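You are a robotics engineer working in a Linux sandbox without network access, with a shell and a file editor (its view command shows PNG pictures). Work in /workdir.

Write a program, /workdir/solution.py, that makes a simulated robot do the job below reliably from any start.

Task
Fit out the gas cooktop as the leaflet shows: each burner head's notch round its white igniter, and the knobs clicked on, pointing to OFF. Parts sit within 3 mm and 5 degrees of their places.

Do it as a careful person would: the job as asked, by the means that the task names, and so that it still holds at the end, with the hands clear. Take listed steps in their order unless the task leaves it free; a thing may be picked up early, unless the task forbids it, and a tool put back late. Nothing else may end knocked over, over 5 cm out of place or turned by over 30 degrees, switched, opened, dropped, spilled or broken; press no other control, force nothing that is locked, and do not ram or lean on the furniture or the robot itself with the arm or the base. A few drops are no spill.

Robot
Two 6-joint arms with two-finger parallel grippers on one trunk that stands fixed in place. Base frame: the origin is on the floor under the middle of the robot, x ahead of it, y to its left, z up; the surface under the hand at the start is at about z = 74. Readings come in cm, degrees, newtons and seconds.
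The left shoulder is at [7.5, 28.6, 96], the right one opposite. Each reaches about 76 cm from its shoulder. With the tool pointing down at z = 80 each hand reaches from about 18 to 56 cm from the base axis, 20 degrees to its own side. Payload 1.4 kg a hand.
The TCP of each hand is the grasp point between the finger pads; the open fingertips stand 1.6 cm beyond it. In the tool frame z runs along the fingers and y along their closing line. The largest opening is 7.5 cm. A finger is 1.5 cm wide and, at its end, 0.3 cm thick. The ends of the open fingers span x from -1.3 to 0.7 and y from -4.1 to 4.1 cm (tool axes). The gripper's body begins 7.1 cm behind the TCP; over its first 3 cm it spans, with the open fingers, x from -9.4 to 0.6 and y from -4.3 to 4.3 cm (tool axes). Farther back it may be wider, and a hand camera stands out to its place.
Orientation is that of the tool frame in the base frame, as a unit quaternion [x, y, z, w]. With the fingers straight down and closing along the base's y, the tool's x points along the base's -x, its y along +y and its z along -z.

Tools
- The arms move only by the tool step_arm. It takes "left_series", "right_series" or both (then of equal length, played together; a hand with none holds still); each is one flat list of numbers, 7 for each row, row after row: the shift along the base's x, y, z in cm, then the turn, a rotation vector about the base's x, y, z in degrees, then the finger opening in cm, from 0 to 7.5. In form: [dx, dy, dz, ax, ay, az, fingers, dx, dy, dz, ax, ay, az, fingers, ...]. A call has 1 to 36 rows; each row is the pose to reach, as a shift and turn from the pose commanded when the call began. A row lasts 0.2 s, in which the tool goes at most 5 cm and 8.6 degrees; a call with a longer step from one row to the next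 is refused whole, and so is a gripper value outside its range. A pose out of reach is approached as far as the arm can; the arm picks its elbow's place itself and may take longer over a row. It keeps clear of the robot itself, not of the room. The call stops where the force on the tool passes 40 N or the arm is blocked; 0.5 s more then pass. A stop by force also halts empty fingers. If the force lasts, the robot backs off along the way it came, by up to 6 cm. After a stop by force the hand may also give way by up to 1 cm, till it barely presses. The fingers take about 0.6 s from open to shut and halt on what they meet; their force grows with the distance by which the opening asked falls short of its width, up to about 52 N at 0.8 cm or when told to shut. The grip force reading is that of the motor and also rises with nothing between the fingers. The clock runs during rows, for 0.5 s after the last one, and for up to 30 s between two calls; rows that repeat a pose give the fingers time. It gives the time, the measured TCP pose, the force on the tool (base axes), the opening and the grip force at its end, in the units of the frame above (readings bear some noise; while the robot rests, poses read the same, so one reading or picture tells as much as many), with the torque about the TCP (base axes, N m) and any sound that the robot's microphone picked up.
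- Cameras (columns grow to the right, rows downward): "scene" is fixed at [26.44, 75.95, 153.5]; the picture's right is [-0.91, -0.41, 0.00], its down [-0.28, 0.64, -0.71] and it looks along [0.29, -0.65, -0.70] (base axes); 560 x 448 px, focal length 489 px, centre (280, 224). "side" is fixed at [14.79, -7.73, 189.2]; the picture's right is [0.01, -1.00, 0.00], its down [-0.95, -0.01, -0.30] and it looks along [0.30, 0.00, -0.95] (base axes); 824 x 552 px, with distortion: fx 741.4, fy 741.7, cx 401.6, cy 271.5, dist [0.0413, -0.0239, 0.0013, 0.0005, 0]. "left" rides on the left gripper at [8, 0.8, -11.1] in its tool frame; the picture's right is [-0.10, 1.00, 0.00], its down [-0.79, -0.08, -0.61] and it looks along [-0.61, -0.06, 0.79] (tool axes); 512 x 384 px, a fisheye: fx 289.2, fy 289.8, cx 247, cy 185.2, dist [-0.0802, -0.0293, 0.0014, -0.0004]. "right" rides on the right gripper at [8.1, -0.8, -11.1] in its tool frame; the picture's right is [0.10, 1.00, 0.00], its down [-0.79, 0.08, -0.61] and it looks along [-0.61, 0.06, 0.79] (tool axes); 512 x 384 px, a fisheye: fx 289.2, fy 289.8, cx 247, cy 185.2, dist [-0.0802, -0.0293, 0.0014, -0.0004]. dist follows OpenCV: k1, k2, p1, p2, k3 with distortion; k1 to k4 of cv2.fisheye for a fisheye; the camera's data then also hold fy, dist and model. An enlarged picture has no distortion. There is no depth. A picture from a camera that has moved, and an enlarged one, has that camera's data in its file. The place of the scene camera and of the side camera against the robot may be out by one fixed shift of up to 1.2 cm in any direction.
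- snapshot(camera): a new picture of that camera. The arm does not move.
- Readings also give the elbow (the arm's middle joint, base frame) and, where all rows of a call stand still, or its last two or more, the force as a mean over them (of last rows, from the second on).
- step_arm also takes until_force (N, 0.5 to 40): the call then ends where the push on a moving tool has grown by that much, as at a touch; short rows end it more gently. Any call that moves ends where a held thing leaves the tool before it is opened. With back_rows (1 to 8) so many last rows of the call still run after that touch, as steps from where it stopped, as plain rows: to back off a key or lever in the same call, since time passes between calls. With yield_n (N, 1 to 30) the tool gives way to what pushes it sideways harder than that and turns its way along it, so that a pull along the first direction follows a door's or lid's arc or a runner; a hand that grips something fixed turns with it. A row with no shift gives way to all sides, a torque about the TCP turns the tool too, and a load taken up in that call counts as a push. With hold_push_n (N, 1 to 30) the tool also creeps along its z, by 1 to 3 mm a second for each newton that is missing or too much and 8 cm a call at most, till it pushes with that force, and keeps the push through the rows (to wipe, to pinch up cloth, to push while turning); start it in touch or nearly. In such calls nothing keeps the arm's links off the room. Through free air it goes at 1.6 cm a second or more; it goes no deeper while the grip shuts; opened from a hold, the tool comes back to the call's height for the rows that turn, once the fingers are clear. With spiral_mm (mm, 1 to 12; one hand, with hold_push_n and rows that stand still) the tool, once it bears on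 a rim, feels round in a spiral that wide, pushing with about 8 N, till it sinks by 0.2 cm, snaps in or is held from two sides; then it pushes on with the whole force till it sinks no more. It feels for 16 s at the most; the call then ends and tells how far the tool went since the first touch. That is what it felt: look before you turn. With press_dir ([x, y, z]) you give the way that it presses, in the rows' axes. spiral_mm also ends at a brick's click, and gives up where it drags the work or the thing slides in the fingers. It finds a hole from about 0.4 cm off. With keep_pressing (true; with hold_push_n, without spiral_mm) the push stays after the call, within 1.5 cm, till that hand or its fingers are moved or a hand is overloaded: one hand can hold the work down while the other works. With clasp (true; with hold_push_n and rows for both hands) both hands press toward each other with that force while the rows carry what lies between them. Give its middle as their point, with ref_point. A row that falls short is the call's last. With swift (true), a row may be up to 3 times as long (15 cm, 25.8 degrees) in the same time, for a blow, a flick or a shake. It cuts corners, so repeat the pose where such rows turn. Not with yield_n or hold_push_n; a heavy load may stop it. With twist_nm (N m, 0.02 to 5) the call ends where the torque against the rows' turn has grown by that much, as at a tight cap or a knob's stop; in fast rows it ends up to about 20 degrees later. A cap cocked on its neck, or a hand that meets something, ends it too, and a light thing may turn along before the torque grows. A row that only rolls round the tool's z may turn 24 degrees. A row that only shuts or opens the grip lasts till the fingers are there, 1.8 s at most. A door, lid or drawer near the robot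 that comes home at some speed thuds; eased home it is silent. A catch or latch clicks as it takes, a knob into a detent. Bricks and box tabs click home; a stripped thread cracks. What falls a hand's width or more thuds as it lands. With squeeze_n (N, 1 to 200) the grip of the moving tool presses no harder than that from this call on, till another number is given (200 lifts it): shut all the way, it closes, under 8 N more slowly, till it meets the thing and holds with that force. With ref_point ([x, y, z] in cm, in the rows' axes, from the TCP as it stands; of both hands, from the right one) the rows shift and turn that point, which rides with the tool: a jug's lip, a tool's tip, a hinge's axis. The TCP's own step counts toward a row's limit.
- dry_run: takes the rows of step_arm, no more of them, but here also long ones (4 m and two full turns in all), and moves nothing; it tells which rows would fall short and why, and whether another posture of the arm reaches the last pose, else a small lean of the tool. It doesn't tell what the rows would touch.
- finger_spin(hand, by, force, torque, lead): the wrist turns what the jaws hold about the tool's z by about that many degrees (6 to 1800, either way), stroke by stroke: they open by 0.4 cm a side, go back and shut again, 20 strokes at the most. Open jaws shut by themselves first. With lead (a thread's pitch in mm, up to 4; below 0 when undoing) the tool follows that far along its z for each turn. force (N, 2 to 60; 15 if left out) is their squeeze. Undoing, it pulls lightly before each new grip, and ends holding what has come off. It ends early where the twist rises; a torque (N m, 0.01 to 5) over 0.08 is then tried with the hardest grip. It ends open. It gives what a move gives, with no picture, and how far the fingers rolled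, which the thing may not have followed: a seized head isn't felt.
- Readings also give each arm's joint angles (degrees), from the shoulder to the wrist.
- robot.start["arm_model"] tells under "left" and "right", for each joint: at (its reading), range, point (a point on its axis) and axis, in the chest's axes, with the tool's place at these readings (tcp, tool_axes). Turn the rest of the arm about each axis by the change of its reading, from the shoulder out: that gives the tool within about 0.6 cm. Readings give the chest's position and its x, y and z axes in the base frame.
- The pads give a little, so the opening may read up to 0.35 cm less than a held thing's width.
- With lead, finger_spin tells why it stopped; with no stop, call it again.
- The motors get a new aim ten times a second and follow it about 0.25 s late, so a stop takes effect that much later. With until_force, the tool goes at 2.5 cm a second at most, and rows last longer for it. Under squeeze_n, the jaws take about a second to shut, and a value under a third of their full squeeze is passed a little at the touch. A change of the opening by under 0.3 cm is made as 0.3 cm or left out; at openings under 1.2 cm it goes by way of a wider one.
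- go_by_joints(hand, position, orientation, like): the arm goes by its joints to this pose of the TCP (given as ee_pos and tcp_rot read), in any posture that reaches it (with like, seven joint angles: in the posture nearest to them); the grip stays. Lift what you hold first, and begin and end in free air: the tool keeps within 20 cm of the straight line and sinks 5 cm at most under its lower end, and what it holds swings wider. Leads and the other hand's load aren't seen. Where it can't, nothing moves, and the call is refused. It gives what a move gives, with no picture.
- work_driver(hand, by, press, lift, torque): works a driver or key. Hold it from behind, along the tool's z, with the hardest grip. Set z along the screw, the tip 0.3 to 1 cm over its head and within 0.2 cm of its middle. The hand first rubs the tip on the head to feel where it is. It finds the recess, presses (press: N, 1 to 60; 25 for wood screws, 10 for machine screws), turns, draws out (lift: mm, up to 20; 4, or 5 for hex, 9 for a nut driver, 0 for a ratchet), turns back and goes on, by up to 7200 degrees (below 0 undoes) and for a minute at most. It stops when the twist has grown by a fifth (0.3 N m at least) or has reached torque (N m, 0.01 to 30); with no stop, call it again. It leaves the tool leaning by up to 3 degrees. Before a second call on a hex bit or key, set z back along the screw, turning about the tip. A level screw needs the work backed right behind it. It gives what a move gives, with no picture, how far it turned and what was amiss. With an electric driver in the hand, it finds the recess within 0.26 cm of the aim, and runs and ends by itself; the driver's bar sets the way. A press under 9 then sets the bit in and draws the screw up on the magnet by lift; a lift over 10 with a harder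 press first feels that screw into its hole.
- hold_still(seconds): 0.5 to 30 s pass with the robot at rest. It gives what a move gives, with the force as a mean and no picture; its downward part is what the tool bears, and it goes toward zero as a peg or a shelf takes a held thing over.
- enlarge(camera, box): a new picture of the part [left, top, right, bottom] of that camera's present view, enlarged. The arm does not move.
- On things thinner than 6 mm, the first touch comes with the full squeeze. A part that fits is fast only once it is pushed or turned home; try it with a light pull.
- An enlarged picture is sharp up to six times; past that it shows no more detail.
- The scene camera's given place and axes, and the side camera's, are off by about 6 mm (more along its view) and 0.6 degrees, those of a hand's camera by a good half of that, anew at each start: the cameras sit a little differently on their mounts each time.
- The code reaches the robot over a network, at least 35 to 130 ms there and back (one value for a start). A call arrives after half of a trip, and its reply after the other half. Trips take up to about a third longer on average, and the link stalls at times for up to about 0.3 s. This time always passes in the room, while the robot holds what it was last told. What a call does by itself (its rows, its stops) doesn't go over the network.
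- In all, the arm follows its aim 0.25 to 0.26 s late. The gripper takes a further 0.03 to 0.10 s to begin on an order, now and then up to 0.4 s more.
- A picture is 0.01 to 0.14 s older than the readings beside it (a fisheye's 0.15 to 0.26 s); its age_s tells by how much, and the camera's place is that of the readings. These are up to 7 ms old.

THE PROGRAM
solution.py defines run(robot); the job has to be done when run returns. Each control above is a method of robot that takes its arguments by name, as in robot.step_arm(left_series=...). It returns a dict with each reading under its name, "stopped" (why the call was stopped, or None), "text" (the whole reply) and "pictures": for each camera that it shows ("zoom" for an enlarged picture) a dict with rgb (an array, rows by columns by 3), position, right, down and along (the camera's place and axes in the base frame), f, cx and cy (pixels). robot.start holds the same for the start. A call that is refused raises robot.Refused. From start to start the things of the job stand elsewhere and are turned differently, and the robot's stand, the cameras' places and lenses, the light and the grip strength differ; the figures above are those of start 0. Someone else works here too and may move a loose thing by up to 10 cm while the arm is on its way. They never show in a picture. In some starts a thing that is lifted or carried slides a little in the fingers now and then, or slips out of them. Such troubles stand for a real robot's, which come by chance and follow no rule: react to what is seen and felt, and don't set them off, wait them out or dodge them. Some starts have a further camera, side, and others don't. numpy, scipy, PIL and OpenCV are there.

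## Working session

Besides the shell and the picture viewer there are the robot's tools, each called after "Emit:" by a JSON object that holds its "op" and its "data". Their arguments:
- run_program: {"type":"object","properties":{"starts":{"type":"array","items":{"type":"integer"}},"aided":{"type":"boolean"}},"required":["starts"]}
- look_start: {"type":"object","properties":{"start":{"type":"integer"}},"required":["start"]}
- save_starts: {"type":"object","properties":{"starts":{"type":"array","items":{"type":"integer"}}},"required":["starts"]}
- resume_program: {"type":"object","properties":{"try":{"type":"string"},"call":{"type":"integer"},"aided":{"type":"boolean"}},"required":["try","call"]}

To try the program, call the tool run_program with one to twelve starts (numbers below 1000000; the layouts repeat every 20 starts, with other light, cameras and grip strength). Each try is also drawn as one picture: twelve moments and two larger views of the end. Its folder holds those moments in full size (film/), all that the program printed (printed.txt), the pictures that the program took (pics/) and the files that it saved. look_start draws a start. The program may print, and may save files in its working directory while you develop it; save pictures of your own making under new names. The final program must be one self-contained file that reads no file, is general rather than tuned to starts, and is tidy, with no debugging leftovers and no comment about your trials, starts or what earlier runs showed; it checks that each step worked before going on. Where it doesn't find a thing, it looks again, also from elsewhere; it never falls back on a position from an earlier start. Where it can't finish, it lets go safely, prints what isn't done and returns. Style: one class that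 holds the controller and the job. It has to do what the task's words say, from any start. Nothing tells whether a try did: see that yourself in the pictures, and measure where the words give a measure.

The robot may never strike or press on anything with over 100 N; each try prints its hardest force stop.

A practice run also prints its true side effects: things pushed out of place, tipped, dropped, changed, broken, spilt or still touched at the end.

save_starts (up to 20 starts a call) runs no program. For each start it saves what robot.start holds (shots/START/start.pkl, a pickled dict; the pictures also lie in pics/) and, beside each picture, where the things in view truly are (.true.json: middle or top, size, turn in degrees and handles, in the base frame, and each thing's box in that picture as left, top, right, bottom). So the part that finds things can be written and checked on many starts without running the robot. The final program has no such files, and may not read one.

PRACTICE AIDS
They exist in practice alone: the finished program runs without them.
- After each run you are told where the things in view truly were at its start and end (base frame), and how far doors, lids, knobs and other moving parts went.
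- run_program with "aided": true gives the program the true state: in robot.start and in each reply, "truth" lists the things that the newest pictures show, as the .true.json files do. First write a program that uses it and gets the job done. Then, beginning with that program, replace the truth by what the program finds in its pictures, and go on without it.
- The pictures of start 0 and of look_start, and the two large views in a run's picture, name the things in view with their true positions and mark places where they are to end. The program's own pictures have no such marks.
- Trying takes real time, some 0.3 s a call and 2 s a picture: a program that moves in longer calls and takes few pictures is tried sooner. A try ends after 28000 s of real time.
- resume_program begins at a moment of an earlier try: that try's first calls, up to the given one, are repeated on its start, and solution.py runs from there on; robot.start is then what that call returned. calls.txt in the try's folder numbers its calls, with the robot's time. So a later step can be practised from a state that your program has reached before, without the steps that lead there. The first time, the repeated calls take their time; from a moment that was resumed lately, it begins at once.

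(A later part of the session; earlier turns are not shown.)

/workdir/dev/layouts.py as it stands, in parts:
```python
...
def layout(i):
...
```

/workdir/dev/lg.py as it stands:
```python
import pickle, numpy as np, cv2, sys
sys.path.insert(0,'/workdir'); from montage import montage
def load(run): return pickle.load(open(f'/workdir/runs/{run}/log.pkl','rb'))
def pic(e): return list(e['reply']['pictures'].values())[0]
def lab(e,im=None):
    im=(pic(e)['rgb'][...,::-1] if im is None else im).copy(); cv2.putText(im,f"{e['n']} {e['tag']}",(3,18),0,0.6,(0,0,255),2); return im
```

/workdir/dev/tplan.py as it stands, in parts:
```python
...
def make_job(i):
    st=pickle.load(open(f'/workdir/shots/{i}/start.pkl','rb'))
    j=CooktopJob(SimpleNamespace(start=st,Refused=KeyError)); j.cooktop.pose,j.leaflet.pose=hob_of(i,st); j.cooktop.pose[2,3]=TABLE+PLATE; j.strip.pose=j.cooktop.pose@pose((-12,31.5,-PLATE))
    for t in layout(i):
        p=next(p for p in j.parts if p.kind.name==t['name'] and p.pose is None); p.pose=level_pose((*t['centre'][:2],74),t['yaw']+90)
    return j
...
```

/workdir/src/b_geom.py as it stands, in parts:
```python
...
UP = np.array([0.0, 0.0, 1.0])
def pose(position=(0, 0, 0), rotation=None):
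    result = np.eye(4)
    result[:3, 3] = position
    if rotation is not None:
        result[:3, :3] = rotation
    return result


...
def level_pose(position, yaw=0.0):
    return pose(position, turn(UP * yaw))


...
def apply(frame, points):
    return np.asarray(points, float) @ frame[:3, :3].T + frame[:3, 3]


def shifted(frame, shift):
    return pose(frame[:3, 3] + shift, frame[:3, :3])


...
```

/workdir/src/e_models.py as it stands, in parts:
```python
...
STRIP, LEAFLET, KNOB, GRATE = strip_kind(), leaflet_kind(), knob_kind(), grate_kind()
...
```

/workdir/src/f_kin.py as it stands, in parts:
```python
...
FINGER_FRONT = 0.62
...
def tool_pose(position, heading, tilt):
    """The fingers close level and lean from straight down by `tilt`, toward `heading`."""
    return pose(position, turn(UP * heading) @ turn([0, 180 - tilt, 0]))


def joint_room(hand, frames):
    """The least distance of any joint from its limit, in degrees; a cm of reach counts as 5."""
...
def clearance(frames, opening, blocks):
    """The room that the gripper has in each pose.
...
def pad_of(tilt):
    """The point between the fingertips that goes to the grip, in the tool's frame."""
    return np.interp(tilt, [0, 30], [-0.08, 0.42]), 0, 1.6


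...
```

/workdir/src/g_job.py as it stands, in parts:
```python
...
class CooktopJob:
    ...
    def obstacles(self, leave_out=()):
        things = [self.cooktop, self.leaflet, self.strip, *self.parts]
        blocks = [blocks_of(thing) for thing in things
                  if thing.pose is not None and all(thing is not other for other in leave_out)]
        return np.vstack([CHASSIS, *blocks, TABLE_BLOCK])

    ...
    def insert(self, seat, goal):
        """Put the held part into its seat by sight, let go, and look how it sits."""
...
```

```bash
cd /workdir; for r in runs/005*; do echo $r $(ls $r/pics | head -5 | tr '\n' ' '); done; ls shots; cat dev/env.py dev/layouts.py; grep -h " yaw " runs/01[0-3]*/notes.txt | awk '{y=$3; e=substr($4,3); a=(y<0?-y:y); print (a>15?"big":"small"), e}' | sort -k1,1 -k2,2n | awk '{c[$1]=c[$1]" "$2} END{for(k in c) print k, c[k]}' | cut -c1-1500
```

```text
runs/005_start0 000_left.json 000_left.png 000_right.json 000_right.png 000_scene.json
runs/005_start21 000_left.json 000_left.png 000_right.json 000_right.png 000_scene.json
runs/005_start42 000_left.json 000_left.png 000_right.json 000_right.png 000_scene.json
runs/005_start63 000_left.json 000_left.png 000_right.json 000_right.png 000_scene.json
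0
1
10
11
12
13
14
15
16
17
18
19
2
3
4
5
6
7
8
9
import sys,glob,time,pickle,os
sys.path.insert(0,'/workdir/dev'); sys.path.insert(0,'/workdir')
for _f in sorted(glob.glob('/workdir/src/*.py')): exec(compile(open(_f).read(),_f,'exec'))
from lg import *
np.set_printoptions(precision=2,suppress=True,linewidth=170)
def draw(view,shape,frame,im=None,col=(0,0,255),z=1):
    if im is None: im=cv2.resize(np.ascontiguousarray(view.rgb[...,::-1]),None,fx=z,fy=z,interpolation=cv2.INTER_CUBIC)
    p,t=visible_edges(view,shape,frame,4)
    for u in project(view,apply(frame,p)):
        x,y=np.round((u+0.5)*z-0.5).astype(int); im[y:y+1+(z>1),x:x+1+(z>1)]=col
    return im
def text(im,s,y=16,col=(0,255,255)):
    cv2.putText(im,s,(3,y),0,0.55,(0,0,0),3); cv2.putText(im,s,(3,y),0,0.55,col,1); return im
import json,glob
def layout(i):
    out={}
    for cam in ('side','scene','left','right'):
        try: th=json.load(open(f'/workdir/shots/{i}/pics/000_{cam}.true.json'))['things']
        except Exception: continue
        for t in th:
            k=(t['name'],tuple(t['centre']))
            out[k]=t
    return list(out.values())
if __name__=='__main__':
    short={'large burner head':'H','small burner head':'h','large flame ring':'R','small flame ring':'r','large burner cap':'C','small burner cap':'c','burner grate':'G','control knob':'K'}
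    for i in range(20):
        L=sorted(layout(i),key=lambda t:'HhRrCcGK'.index(short[t['name']]))
        print(i,' '.join(f"{short[t['name']]}({t['centre'][0]:.0f},{t['centre'][1]:.0f}"+(f",{t['yaw']+90:.0f})" if short[t['name']] in 'HhGK' else ')') for t in L))
small  -5.6 -5.5 -5.0 -4.1 -3.7 -2.1 -0.4 0.0 0.0 0.0 0.0 0.0 0.2 0.3 0.3 0.5 0.6 1.0 1.3 2.4 2.6 2.7 2.9 3.1 3.3 3.9 4.1 4.2 4.6 6.0 6.1 6.2 6.5 6.6 6.6 6.6 6.8 6.9 6.9 6.9 7.0 7.3 7.4 7.5 7.6 7.7 8.1 8.4 8.7 8.8 8.8 9.0 9.1 9.3 9.5 9.7 9.7 9.7 9.9 10.0 10.1 10.2 10.3 10.3 10.5 10.6 10.6 10.6 10.9 11.1 11.2 11.2 11.3 11.3 11.3 11.5 11.7 11.7 11.8 11.8 11.9 12.0 12.0 12.1 12.1 12.2 12.2 12.2 12.3 12.3 12.4 12.6 12.7 12.8 12.8 12.9 12.9 12.9 13.3 13.5 13.6 13.9 14.1 14.2 14.3 14.3 14.5 14.6 14.6 14.7 14.7 14.7 14.7 14.8 15.0 15.2 15.3 15.4 15.7 15.7 15.7 15.7 15.7 15.8 15.8 15.9 16.0 16.0 16.1 16.1 16.2 16.2 16.3 16.3 16.5 16.5 16.6 16.6 16.7 16.8 16.8 16.9 17.0 17.0 17.0 17.2 17.3 17.5 17.5 17.8 18.0 18.1 18.1 18.1 18.1 18.2 18.2 18.2 18.4 18.4 18.5 18.5 18.5 18.7 18.7 18.7 19.0 19.1 19.1 19.2 19.3 19.3 19.3 19.6 19.7 19.7 19.8 19.9 19.9 20.0 20.0 20.0 20.0 20.1 20.2 20.2 20.3 20.4 20.4 20.5 20.5 20.6 20.7 20.8 20.9 20.9 20.9 20.9 21.0 21.0 21.3 21.3 21.3 21.4 21.5 21.6 21.7 21.7 21.8 21.8 21.8 21.9 22.1 22.2 22.2 22.2 22.2 22.2 22.3 22.3 22.6 22.7 22.8 22.9 22.9 23.1 23.1 23.3 23.3 23.4 23.4 23.4 23.5 23.5 23.5 23.5 23.6 23.7 24.0 24.1 24.5 24.6 24.7 24.7 25.2 25.4 25.5 25.7 25.7 26.1 26.2 26.4 26.6 26.6 26.8 26.9 27.1 27.4 27.5 27.6 27.9 28.1 28.2 28.4 28.4 28.4 28.5 28.6 28.9 29.0 29.1 29.1 29.1 29.7 30.2 30.3 30.6 30.7 30.7 30.7 30.9 30.9 31.0 31.3 31.5 31.6 31.7 32.4 32.5 32.6 32.6 32.8 32.8 32.9 33.1 33.2 33.3 33.7 34.4 34.5 34.5 35.0 35.2 35.2 35.4 35.8 36.1 36.2 36.6 
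big  -7.2 -6.3 -6.2 -6.0 -5.8 -5.6 -4.1 -3.8 -3.6 -3.5 -2.9 -2.8 -2.7 -1.4 -1.3 -1.1 -0.7 -0.6 -0.3 -0.3 0.1 0.1 0.2 0.2 0.3 0.4 0.4 0.4 0.4 0.4 0.4 0.5 0.5 0.5 0.5 0.6 0.6 0.6 0.6 0.7 0.7 0.8 0.8 0.9 0.9 1.0 1.0 1.0 1.0 1.0 1.0 1.0 1.0 1.0 1.1 1.1 1.2 1.2 1.3 1.3 1.3 1.3 1.4 1.4 1.4 1.5 1.5 1.5 1.6 1.6 1.7 1.7 1.8 1.8 1.8 1.8 1.8 1.9 2.2 2.2 2.3 2.3 2.3 2.3 2.3 2.3 2.4 2.6 2.6 2.6 2.6 2.8 2.8 2.9 3.0 3.0 3.0 3.0 3.0 3.2 3.2 3.3 3.4 3.5 3.5 3.5 3.6 3.8 3.9 4.0 4.2 4.5 4.7 4.9 4.9 5.0 5.1 5.1 5.2 5.3 5.4 5.9 6.0 6.2 6.2 6.4 6.8 7.5 8.2 8.5 8.5 8.6 10.0 10.0 11.9 12.2 12.2 12.5 12.5 13.1 13.3 13.3 13.6 13.7 14.0 14.4 14.8 14.8 15.3 15.4 15.7 15.9 15.9 16.1 16.3 16.4 16.6 17.0 17.1 17.4 17.5 17.6 17.7 17.8 18.0 18.7 18.7 18.9 19.1 19.1 19.5 21.0 21.3 21.4 21.7 22.1 22.5 22.5 22.5 22.7 22.8 22.8 22.8 23.0 23.1 23.2 23.3 23.4 23.5 25.0 25.2 25.8 28.1 28.2 30.1 33.9
```

Emit:
{"op": "save_starts", "data": {"starts": [1000,1021,1042,1063,1084,1105,1126,1147,1168,1189,1210,1231,1252,1273,1294,1315,1336,1357,1378,1399]}}

```text
shots/1000: start.pkl, pics/000_scene.true.json, pics/000_right.true.json, pics/000_left.true.json, pics/000_side.true.json
shots/1021: start.pkl, pics/000_scene.true.json, pics/000_right.true.json, pics/000_left.true.json, pics/000_side.true.json
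shots/1042: start.pkl, pics/000_scene.true.json, pics/000_right.true.json, pics/000_left.true.json, pics/000_side.true.json
shots/1063: start.pkl, pics/000_scene.true.json, pics/000_right.true.json, pics/000_left.true.json, pics/000_side.true.json
shots/1084: start.pkl, pics/000_scene.true.json, pics/000_right.true.json, pics/000_left.true.json, pics/000_side.true.json
shots/1105: start.pkl, pics/000_scene.true.json, pics/000_right.true.json, pics/000_left.true.json, pics/000_side.true.json
shots/1126: start.pkl, pics/000_scene.true.json, pics/000_right.true.json, pics/000_left.true.json, pics/000_side.true.json
shots/1147: start.pkl, pics/000_scene.true.json, pics/000_right.true.json, pics/000_left.true.json, pics/000_side.true.json
shots/1168: start.pkl, pics/000_scene.true.json, pics/000_right.true.json, pics/000_left.true.json, pics/000_side.true.json
shots/1189: start.pkl, pics/000_scene.true.json, pics/000_right.true.json, pics/000_left.true.json, pics/000_side.true.json
shots/1210: start.pkl, pics/000_scene.true.json, pics/000_right.true.json, pics/000_left.true.json, pics/000_side.true.json
shots/1231: start.pkl, pics/000_scene.true.json, pics/000_right.true.json, pics/000_left.true.json, pics/000_side.true.json
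shots/1252: start.pkl, pics/000_scene.true.json, pics/000_right.true.json, pics/000_left.true.json, pics/000_side.true.json
shots/1273: start.pkl, pics/000_scene.true.json, pics/000_right.true.json, pics/000_left.true.json, pics/000_side.true.json
shots/1294: start.pkl, pics/000_scene.true.json, pics/000_right.true.json, pics/000_left.true.json, pics/000_side.true.json
shots/1315: start.pkl, pics/000_scene.true.json, pics/000_right.true.json, pics/000_left.true.json, pics/000_side.true.json
shots/1336: start.pkl, pics/000_scene.true.json, pics/000_right.true.json, pics/000_left.true.json, pics/000_side.true.json
shots/1357: start.pkl, pics/000_scene.true.json, pics/000_right.true.json, pics/000_left.true.json, pics/000_side.true.json
shots/1378: start.pkl, pics/000_scene.true.json, pics/000_right.true.json, pics/000_left.true.json, pics/000_side.true.json
shots/1399: start.pkl, pics/000_scene.true.json, pics/000_right.true.json, pics/000_left.true.json, pics/000_side.true.json
```

```bash
cd /workdir; python3 - <<'E'
import sys; sys.path.insert(0,'dev')
from layouts import layout
import numpy as np
for s in [1000, 1021, 1042, 1063, 1084, 1105, 1189]:
    A={ (t['name'],round(t['centre'][0]/8),round(t['centre'][1]/8)):t for t in layout(s)}
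    a=sorted(layout(s),key=lambda t:(t['name'],t['centre'][1])); b=sorted(layout(s%20),key=lambda t:(t['name'],t['centre'][1]))
    print(s,len(a),len(b),[tuple((np.array(x['centre'])-y['centre']).round(1)[:2]) for x,y in zip(a,b)][:5])
E
python3 - <<'E'
import cv2,numpy as np
a=cv2.imread('/workdir/shots/9/pics/000_side.png'); b=cv2.imread('/workdir/shots/1189/pics/000_scene.png')
cv2.imwrite('/workdir/tmp/a.png',np.hstack([cv2.resize(a[30:330,250:700],None,fx=2,fy=2,interpolation=cv2.INTER_CUBIC),cv2.resize(b[100:300,80:380],None,fx=3,fy=3,interpolation=cv2.INTER_CUBIC)]))
E
grep -n "examine.*knob\|register\|fill\|next_move" runs/013_start9/notes.txt | cut -c1-200 | head -40; python3 -c "
import pickle;s=pickle.load(open('/workdir/runs/013_start9/state.pkl','rb'));print(s['cooktop'],s['leaflet'],s['parts'][-2:])"
```

```text
1000 10 10 [(np.float64(0.0), np.float64(0.0)), (np.float64(0.0), np.float64(0.0)), (np.float64(0.0), np.float64(0.0)), (np.float64(0.0), np.float64(0.0)), (np.float64(0.0), np.float64(0.0))]
1021 10 10 [(np.float64(0.0), np.float64(0.0)), (np.float64(0.0), np.float64(0.0)), (np.float64(0.0), np.float64(0.0)), (np.float64(0.0), np.float64(0.0)), (np.float64(0.0), np.float64(0.0))]
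1042 10 10 [(np.float64(0.0), np.float64(0.0)), (np.float64(0.0), np.float64(0.0)), (np.float64(0.0), np.float64(0.0)), (np.float64(0.0), np.float64(0.0)), (np.float64(0.0), np.float64(0.0))]
1063 10 10 [(np.float64(0.0), np.float64(0.0)), (np.float64(0.0), np.float64(0.0)), (np.float64(0.0), np.float64(0.0)), (np.float64(0.0), np.float64(0.0)), (np.float64(0.0), np.float64(0.0))]
1084 10 10 [(np.float64(0.0), np.float64(0.0)), (np.float64(0.0), np.float64(0.0)), (np.float64(0.0), np.float64(0.0)), (np.float64(0.0), np.float64(0.0)), (np.float64(0.0), np.float64(0.0))]
1105 10 10 [(np.float64(0.0), np.float64(0.0)), (np.float64(0.0), np.float64(0.0)), (np.float64(0.0), np.float64(0.0)), (np.float64(0.0), np.float64(0.0)), (np.float64(0.0), np.float64(0.0))]
1189 10 10 [(np.float64(0.0), np.float64(0.0)), (np.float64(0.0), np.float64(0.0)), (np.float64(0.0), np.float64(0.0)), (np.float64(0.0), np.float64(0.0)), (np.float64(0.0), np.float64(0.0))]
14:[6] register side
19:[9] register scene
24:[11] register left
32:[14] register right
112:[44]   examine side control knob (33.59,8.62,74.00 y0.0 l0.0) -> ('(33.48,8.69,74.00 y-3.1 l0.0)', np.float64(0.89), 'truth[-0.58  0.41 -0.01] y-3 l0')
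114:[45]   examine side control knob (59.16,3.06,74.00 y0.0 l0.0) -> None
116:[46]   examine side control knob (80.17,-20.92,74.00 y0.0 l0.0) -> None
118:[47]   examine side control knob (59.36,-17.55,74.00 y0.0 l0.0) -> None
120:[48]   examine side control knob (79.97,-25.66,74.00 y0.0 l0.0) -> None
122:[49]   examine side control knob (68.06,-47.46,74.00 y0.0 l0.0) -> None
131:[50]   examine side control knob (69.06,-10.21,74.00 y0.0 l0.0) -> ('(68.89,-10.27,74.00 y-78.6 l0.0)', np.float64(0.79), 'truth[-0.69  0.57 -0.01] y-79 l0')
133:[50] fill large burner head
135:[51]  next_move move 1.0 left T(35.04,0.49,76.37 h-66.2 t35.0) -> T(57.63,2.77,80.04 h-30.3 t35.0) final=True
198:[76] fill small burner head
219:[83]  next_move move 9.4 left T(38.67,32.89,76.41 h-58.3 t15.0) -> T(35.91,0.23,76.41 h-70.0 t15.0) final=False
253:[96]  next_move move 9.4 left T(38.72,32.44,76.41 h71.7 t15.0) -> T(35.77,0.09,76.41 h-20.0 t15.0) final=False
282:[105]  next_move move 12.2 left T(38.56,32.63,76.41 h10.0 t15.0) -> T(35.75,0.04,76.41 h-10.0 t15.0) final=False
313:[115]  next_move move 14.0 left T(38.81,32.76,76.30 h-98.2 t0.0) -> T(36.05,0.06,76.30 h-130.0 t0.0) final=False
368:[145]  next_move move 0.5 right T(35.67,-0.45,76.40 h59.6 t30.0) -> T(57.61,-17.67,80.07 h19.7 t30.0) final=True
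441:[175] fill large flame ring
443:[176]  next_move move 1.4 left T(28.48,-11.35,75.97 h-90.0 t35.0) -> T(57.63,2.77,81.64 h-30.3 t35.0) final=True
505:[207] fill small flame ring
507:[208]  next_move move 0.8 right T(46.24,-55.52,76.00 h-30.0 t30.0) -> T(57.61,-17.67,81.67 h19.7 t30.0) final=True
563:[234] fill large burner cap
565:[235]  next_move move 1.8 right T(52.74,-38.37,75.97 h-20.0 t45.0) -> T(57.40,2.07,82.34 h29.7 t45.0) final=True
629:[264] fill small burner cap
631:[265]  next_move move 0.6 right T(39.93,-43.95,76.10 h-80.0 t30.0) -> T(57.61,-17.67,82.47 h19.7 t30.0) final=True
687:[292] fill burner grate
689:[293]  next_move move 3.1 left T(68.23,33.93,79.98 h-38.5 t55.0) -> T(54.65,2.50,83.58 h-0.3 t55.0) final=True
755:[325] fill burner grate
757:[326]  next_move move 13.4 right T(68.20,-53.83,79.54 h24.7 t65.0) -> T(49.84,-17.48,83.14 h-0.3 t65.0) final=True
817:[356] fill control knob
819:[357]  next_move move 1.0 right T(33.23,8.50,76.07 h36.9 t20.0) -> T(45.50,-3.15,79.77 h39.7 t20.0) final=True
894:[389] fill control knob
[[ 9.99986341e-01  5.22661354e-03  0.00000000e+00  5.80691270e+01]
 [-5.22661354e-03  9.99986341e-01  0.00000000e+00 -7.52130934e+00]
 [ 0.00000000e+00  0.00000000e+00  1.00000000e+00  7.76000000e+01]
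 [ 0.00000000e+00  0.00000000e+00  0.00000000e+00  1.00000000e+00]] [[ 9.99937531e-01  5.55169985e-03 -9.70120491e-03  7.43101580e+01]
 [-5.54506158e-03  9.99984373e-01  7.11036858e-04 -7.50109715e+00]
 [ 9.70500078e-03 -6.57198662e-04  9.99952689e-01  7.39341953e+01]
 [ 0.00000000e+00  0.00000000e+00  0.00000000e+00  1.00000000e+00]] [array([[ 9.99889338e-01,  9.71070166e-03,  1.12700687e-02,
         4.56119133e+01],
       [-9.80926935e-03,  9.99913832e-01,  8.72389724e-03,
        -3.01844193e+00],
       [-1.11843824e-02, -8.83348297e-03,  9.99898434e-01,
         7.78987646e+01],
       [ 0.00000000e+00,  0.00000000e+00,  0.00000000e+00,
         1.00000000e+00]]), array([[  0.19801544,   0.9801989 ,   0.        ,  68.89390679],
       [ -0.9801989 ,   0.19801544,   0.        , -10.27482934],
       [  0.        ,   0.        ,   1.        ,  74.        ],
       [  0.        ,   0.        ,   0.        ,   1.        ]])]
```

View /workdir/tmp/a.png

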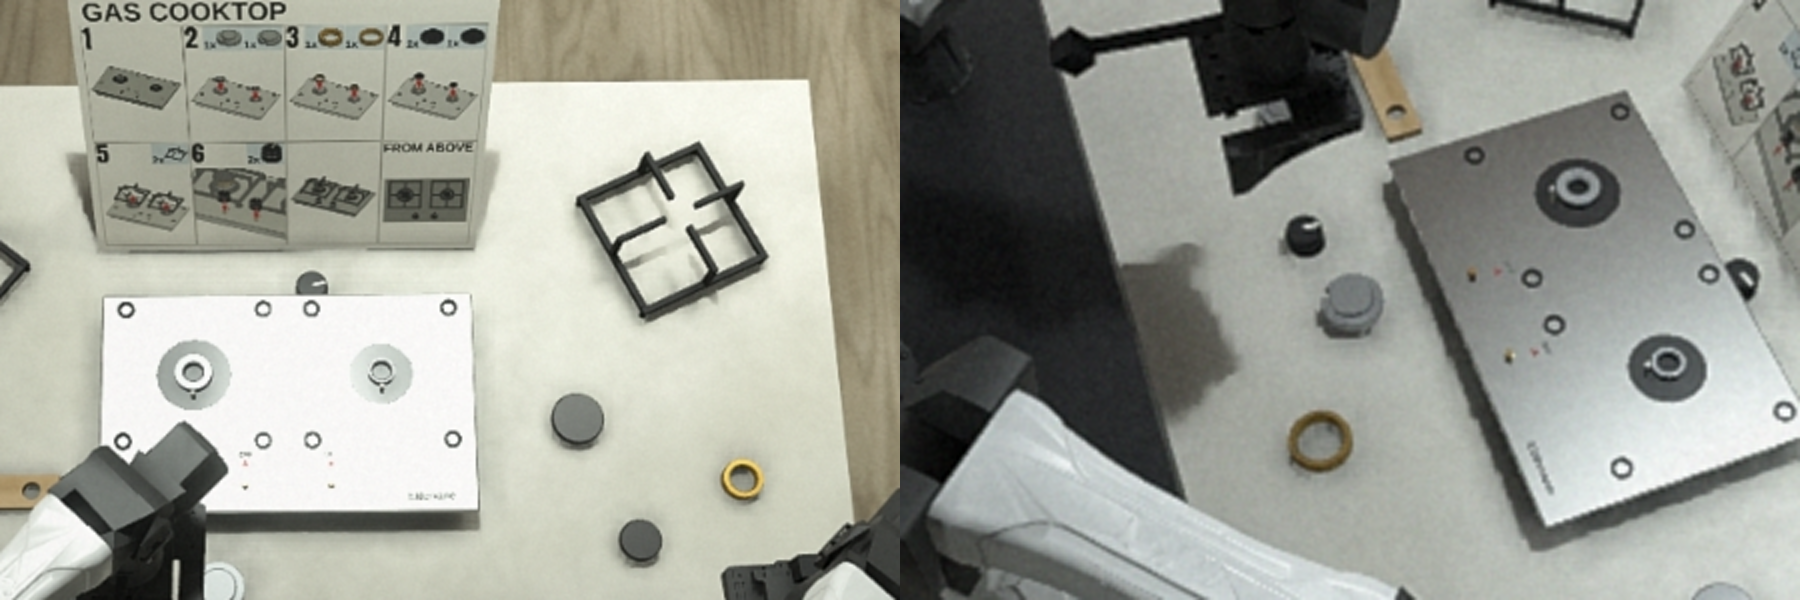

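```bash
cd /workdir; cat > dev/t9.py <<'E'
exec(open('/workdir/dev/tplan.py').read().split("if __name__")[0])
j=make_job(9); s=pickle.load(open('/workdir/runs/013_start9/state.pkl','rb'))
j.cooktop.pose,j.leaflet.pose=s['cooktop'],s['leaflet']
p=[q for q in j.parts if q.kind is KNOB and q.pose[0,3]>60][0]; p.pose=level_pose(s['parts'][-1][:3,3],0)
B=j.obstacles([p])
for tilt in (25,30,35,40,45,50):
  for h in (0,10):
    tool=tool_pose((0,0,0),0,tilt); pad,low=apply(tool,[pad_of(tilt),(FINGER_FRONT,0,1.6)])
    out=[]
    for ht in (0.35,0.9,1.3,1.7):
        T=p.pose@level_pose((0,0,0),h)@shifted(tool,[-pad[0],0,ht-low[2]])
        out.append(f"{ht}: free{clearance(T,5.3,B):.2f} room{joint_room('right',T):.1f}/{joint_room('right',shifted(T,4*UP)):.1f}")
    print(tilt,h,*out,sep=' | ')
E
python3 dev/t9.py; grep -n "pick . *.*knob\|pick left control\|pick right control" runs/013_start2/notes.txt | head -3;  grep -h " err" runs/013_start9/notes.txt | sed -n '1,200p' | awk 'NR%6==0' | cut -c1-90
```

```text
25 | 0 | 0.35: free0.00 room-30.9/-32.8 | 0.9: free0.42 room-31.0/-33.2 | 1.3: free0.42 room-31.2/-33.5 | 1.7: free0.84 room-31.4/-33.8
25 | 10 | 0.35: free0.00 room-29.6/-31.6 | 0.9: free0.00 room-29.8/-32.0 | 1.3: free0.00 room-30.0/-32.3 | 1.7: free0.29 room-30.1/-32.6
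30 | 0 | 0.35: free0.00 room-20.7/-22.5 | 0.9: free0.30 room-20.8/-22.9 | 1.3: free0.30 room-21.0/-23.1 | 1.7: free0.80 room-21.1/-23.4
30 | 10 | 0.35: free0.00 room-19.0/-20.9 | 0.9: free0.00 room-19.2/-21.2 | 1.3: free0.00 room-19.3/-21.5 | 1.7: free0.25 room-19.5/-21.8
35 | 0 | 0.35: free0.00 room-10.4/-12.0 | 0.9: free0.12 room-10.5/-12.4 | 1.3: free0.12 room-10.7/-12.6 | 1.7: free0.19 room-10.8/-12.9
35 | 10 | 0.35: free0.00 room-8.4/-10.0 | 0.9: free0.00 room-8.5/-10.3 | 1.3: free0.00 room-8.6/-10.6 | 1.7: free0.15 room-8.7/-10.8
40 | 0 | 0.35: free-0.15 room-0.6/-1.9 | 0.9: free0.00 room-0.7/-2.2 | 1.3: free0.00 room-0.7/-2.4 | 1.7: free0.00 room-0.8/-2.6
40 | 10 | 0.35: free-0.15 room1.9/0.6 | 0.9: free0.00 room1.8/0.3 | 1.3: free0.00 room1.7/0.1 | 1.7: free0.00 room1.6/-0.2
45 | 0 | 0.35: free-0.50 room8.7/7.9 | 0.9: free-0.50 room8.7/7.6 | 1.3: free-0.50 room8.7/7.4 | 1.7: free-0.11 room8.6/7.2
45 | 10 | 0.35: free-0.50 room11.5/10.7 | 0.9: free-0.50 room11.5/10.4 | 1.3: free-0.50 room11.5/10.2 | 1.7: free-0.11 room11.4/10.0
50 | 0 | 0.35: free-0.50 room17.4/17.0 | 0.9: free-0.50 room17.4/16.9 | 1.3: free-0.50 room17.5/16.7 | 1.7: free-0.50 room17.5/16.5
50 | 10 | 0.35: free-0.50 room20.5/20.2 | 0.9: free-0.50 room20.5/20.0 | 1.3: free-0.50 room20.5/19.8 | 1.7: free-0.50 room20.5/19.7
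669:[294]  pick left control knob T(-0.35,-0.61,2.92 h60.0 t40.0)
684:[302]   !! TROUBLE in pick the control knob is not where it was
710:[311]  pick left control knob T(-0.29,-0.50,2.97 h60.0 t35.0)
[65]    err [ 0.6   0.53 -0.96] [ 2.3   3.2  -1.05]
[98]    err [ 1.01  1.62 -0.05] [-0.14  3.41 -1.46]
[140]    err [ 0.86  1.18 -0.13] [ 3.12  2.25 -1.37]
[164]     err [ 0.33 -0.74 -0.19] [-3.45  0.78  1.49]
[186]    err [ 1.25  1.61 -1.08] [ 3.81  1.36 -1.33]
[204]     err [ 0.49  0.36 -0.9 ] [ 2.25  3.3  -1.39]
[226]     err [ 0.35 -0.75 -0.21] [-3.51  0.82  1.4 ]
[244]    err [ 0.12 -0.21 -0.28] [-2.75  2.46  1.6 ]
[261]     err [ 0.53 -0.98 -0.55] [-4.42  0.03  1.16]
[282]     err [ 0.31 -0.73 -0.2 ] [-3.52  0.81  1.44]
[304]    err [ 0.88 -0.75 -0.86] [-0.73  3.18 -1.48]
[322]     err [ 0.67  0.33 -1.46] [ 3.19  3.26 -1.39]
[348]     err [ 0.36 -0.69 -0.67] [-4.29  1.62 -0.05]
[366]    err [ 0.97 -1.31 -0.16] [-3.55 -1.66  1.25]
[389]    err [ 0.39 -0.83  0.04] [-3.85  0.05  2.1 ]
```

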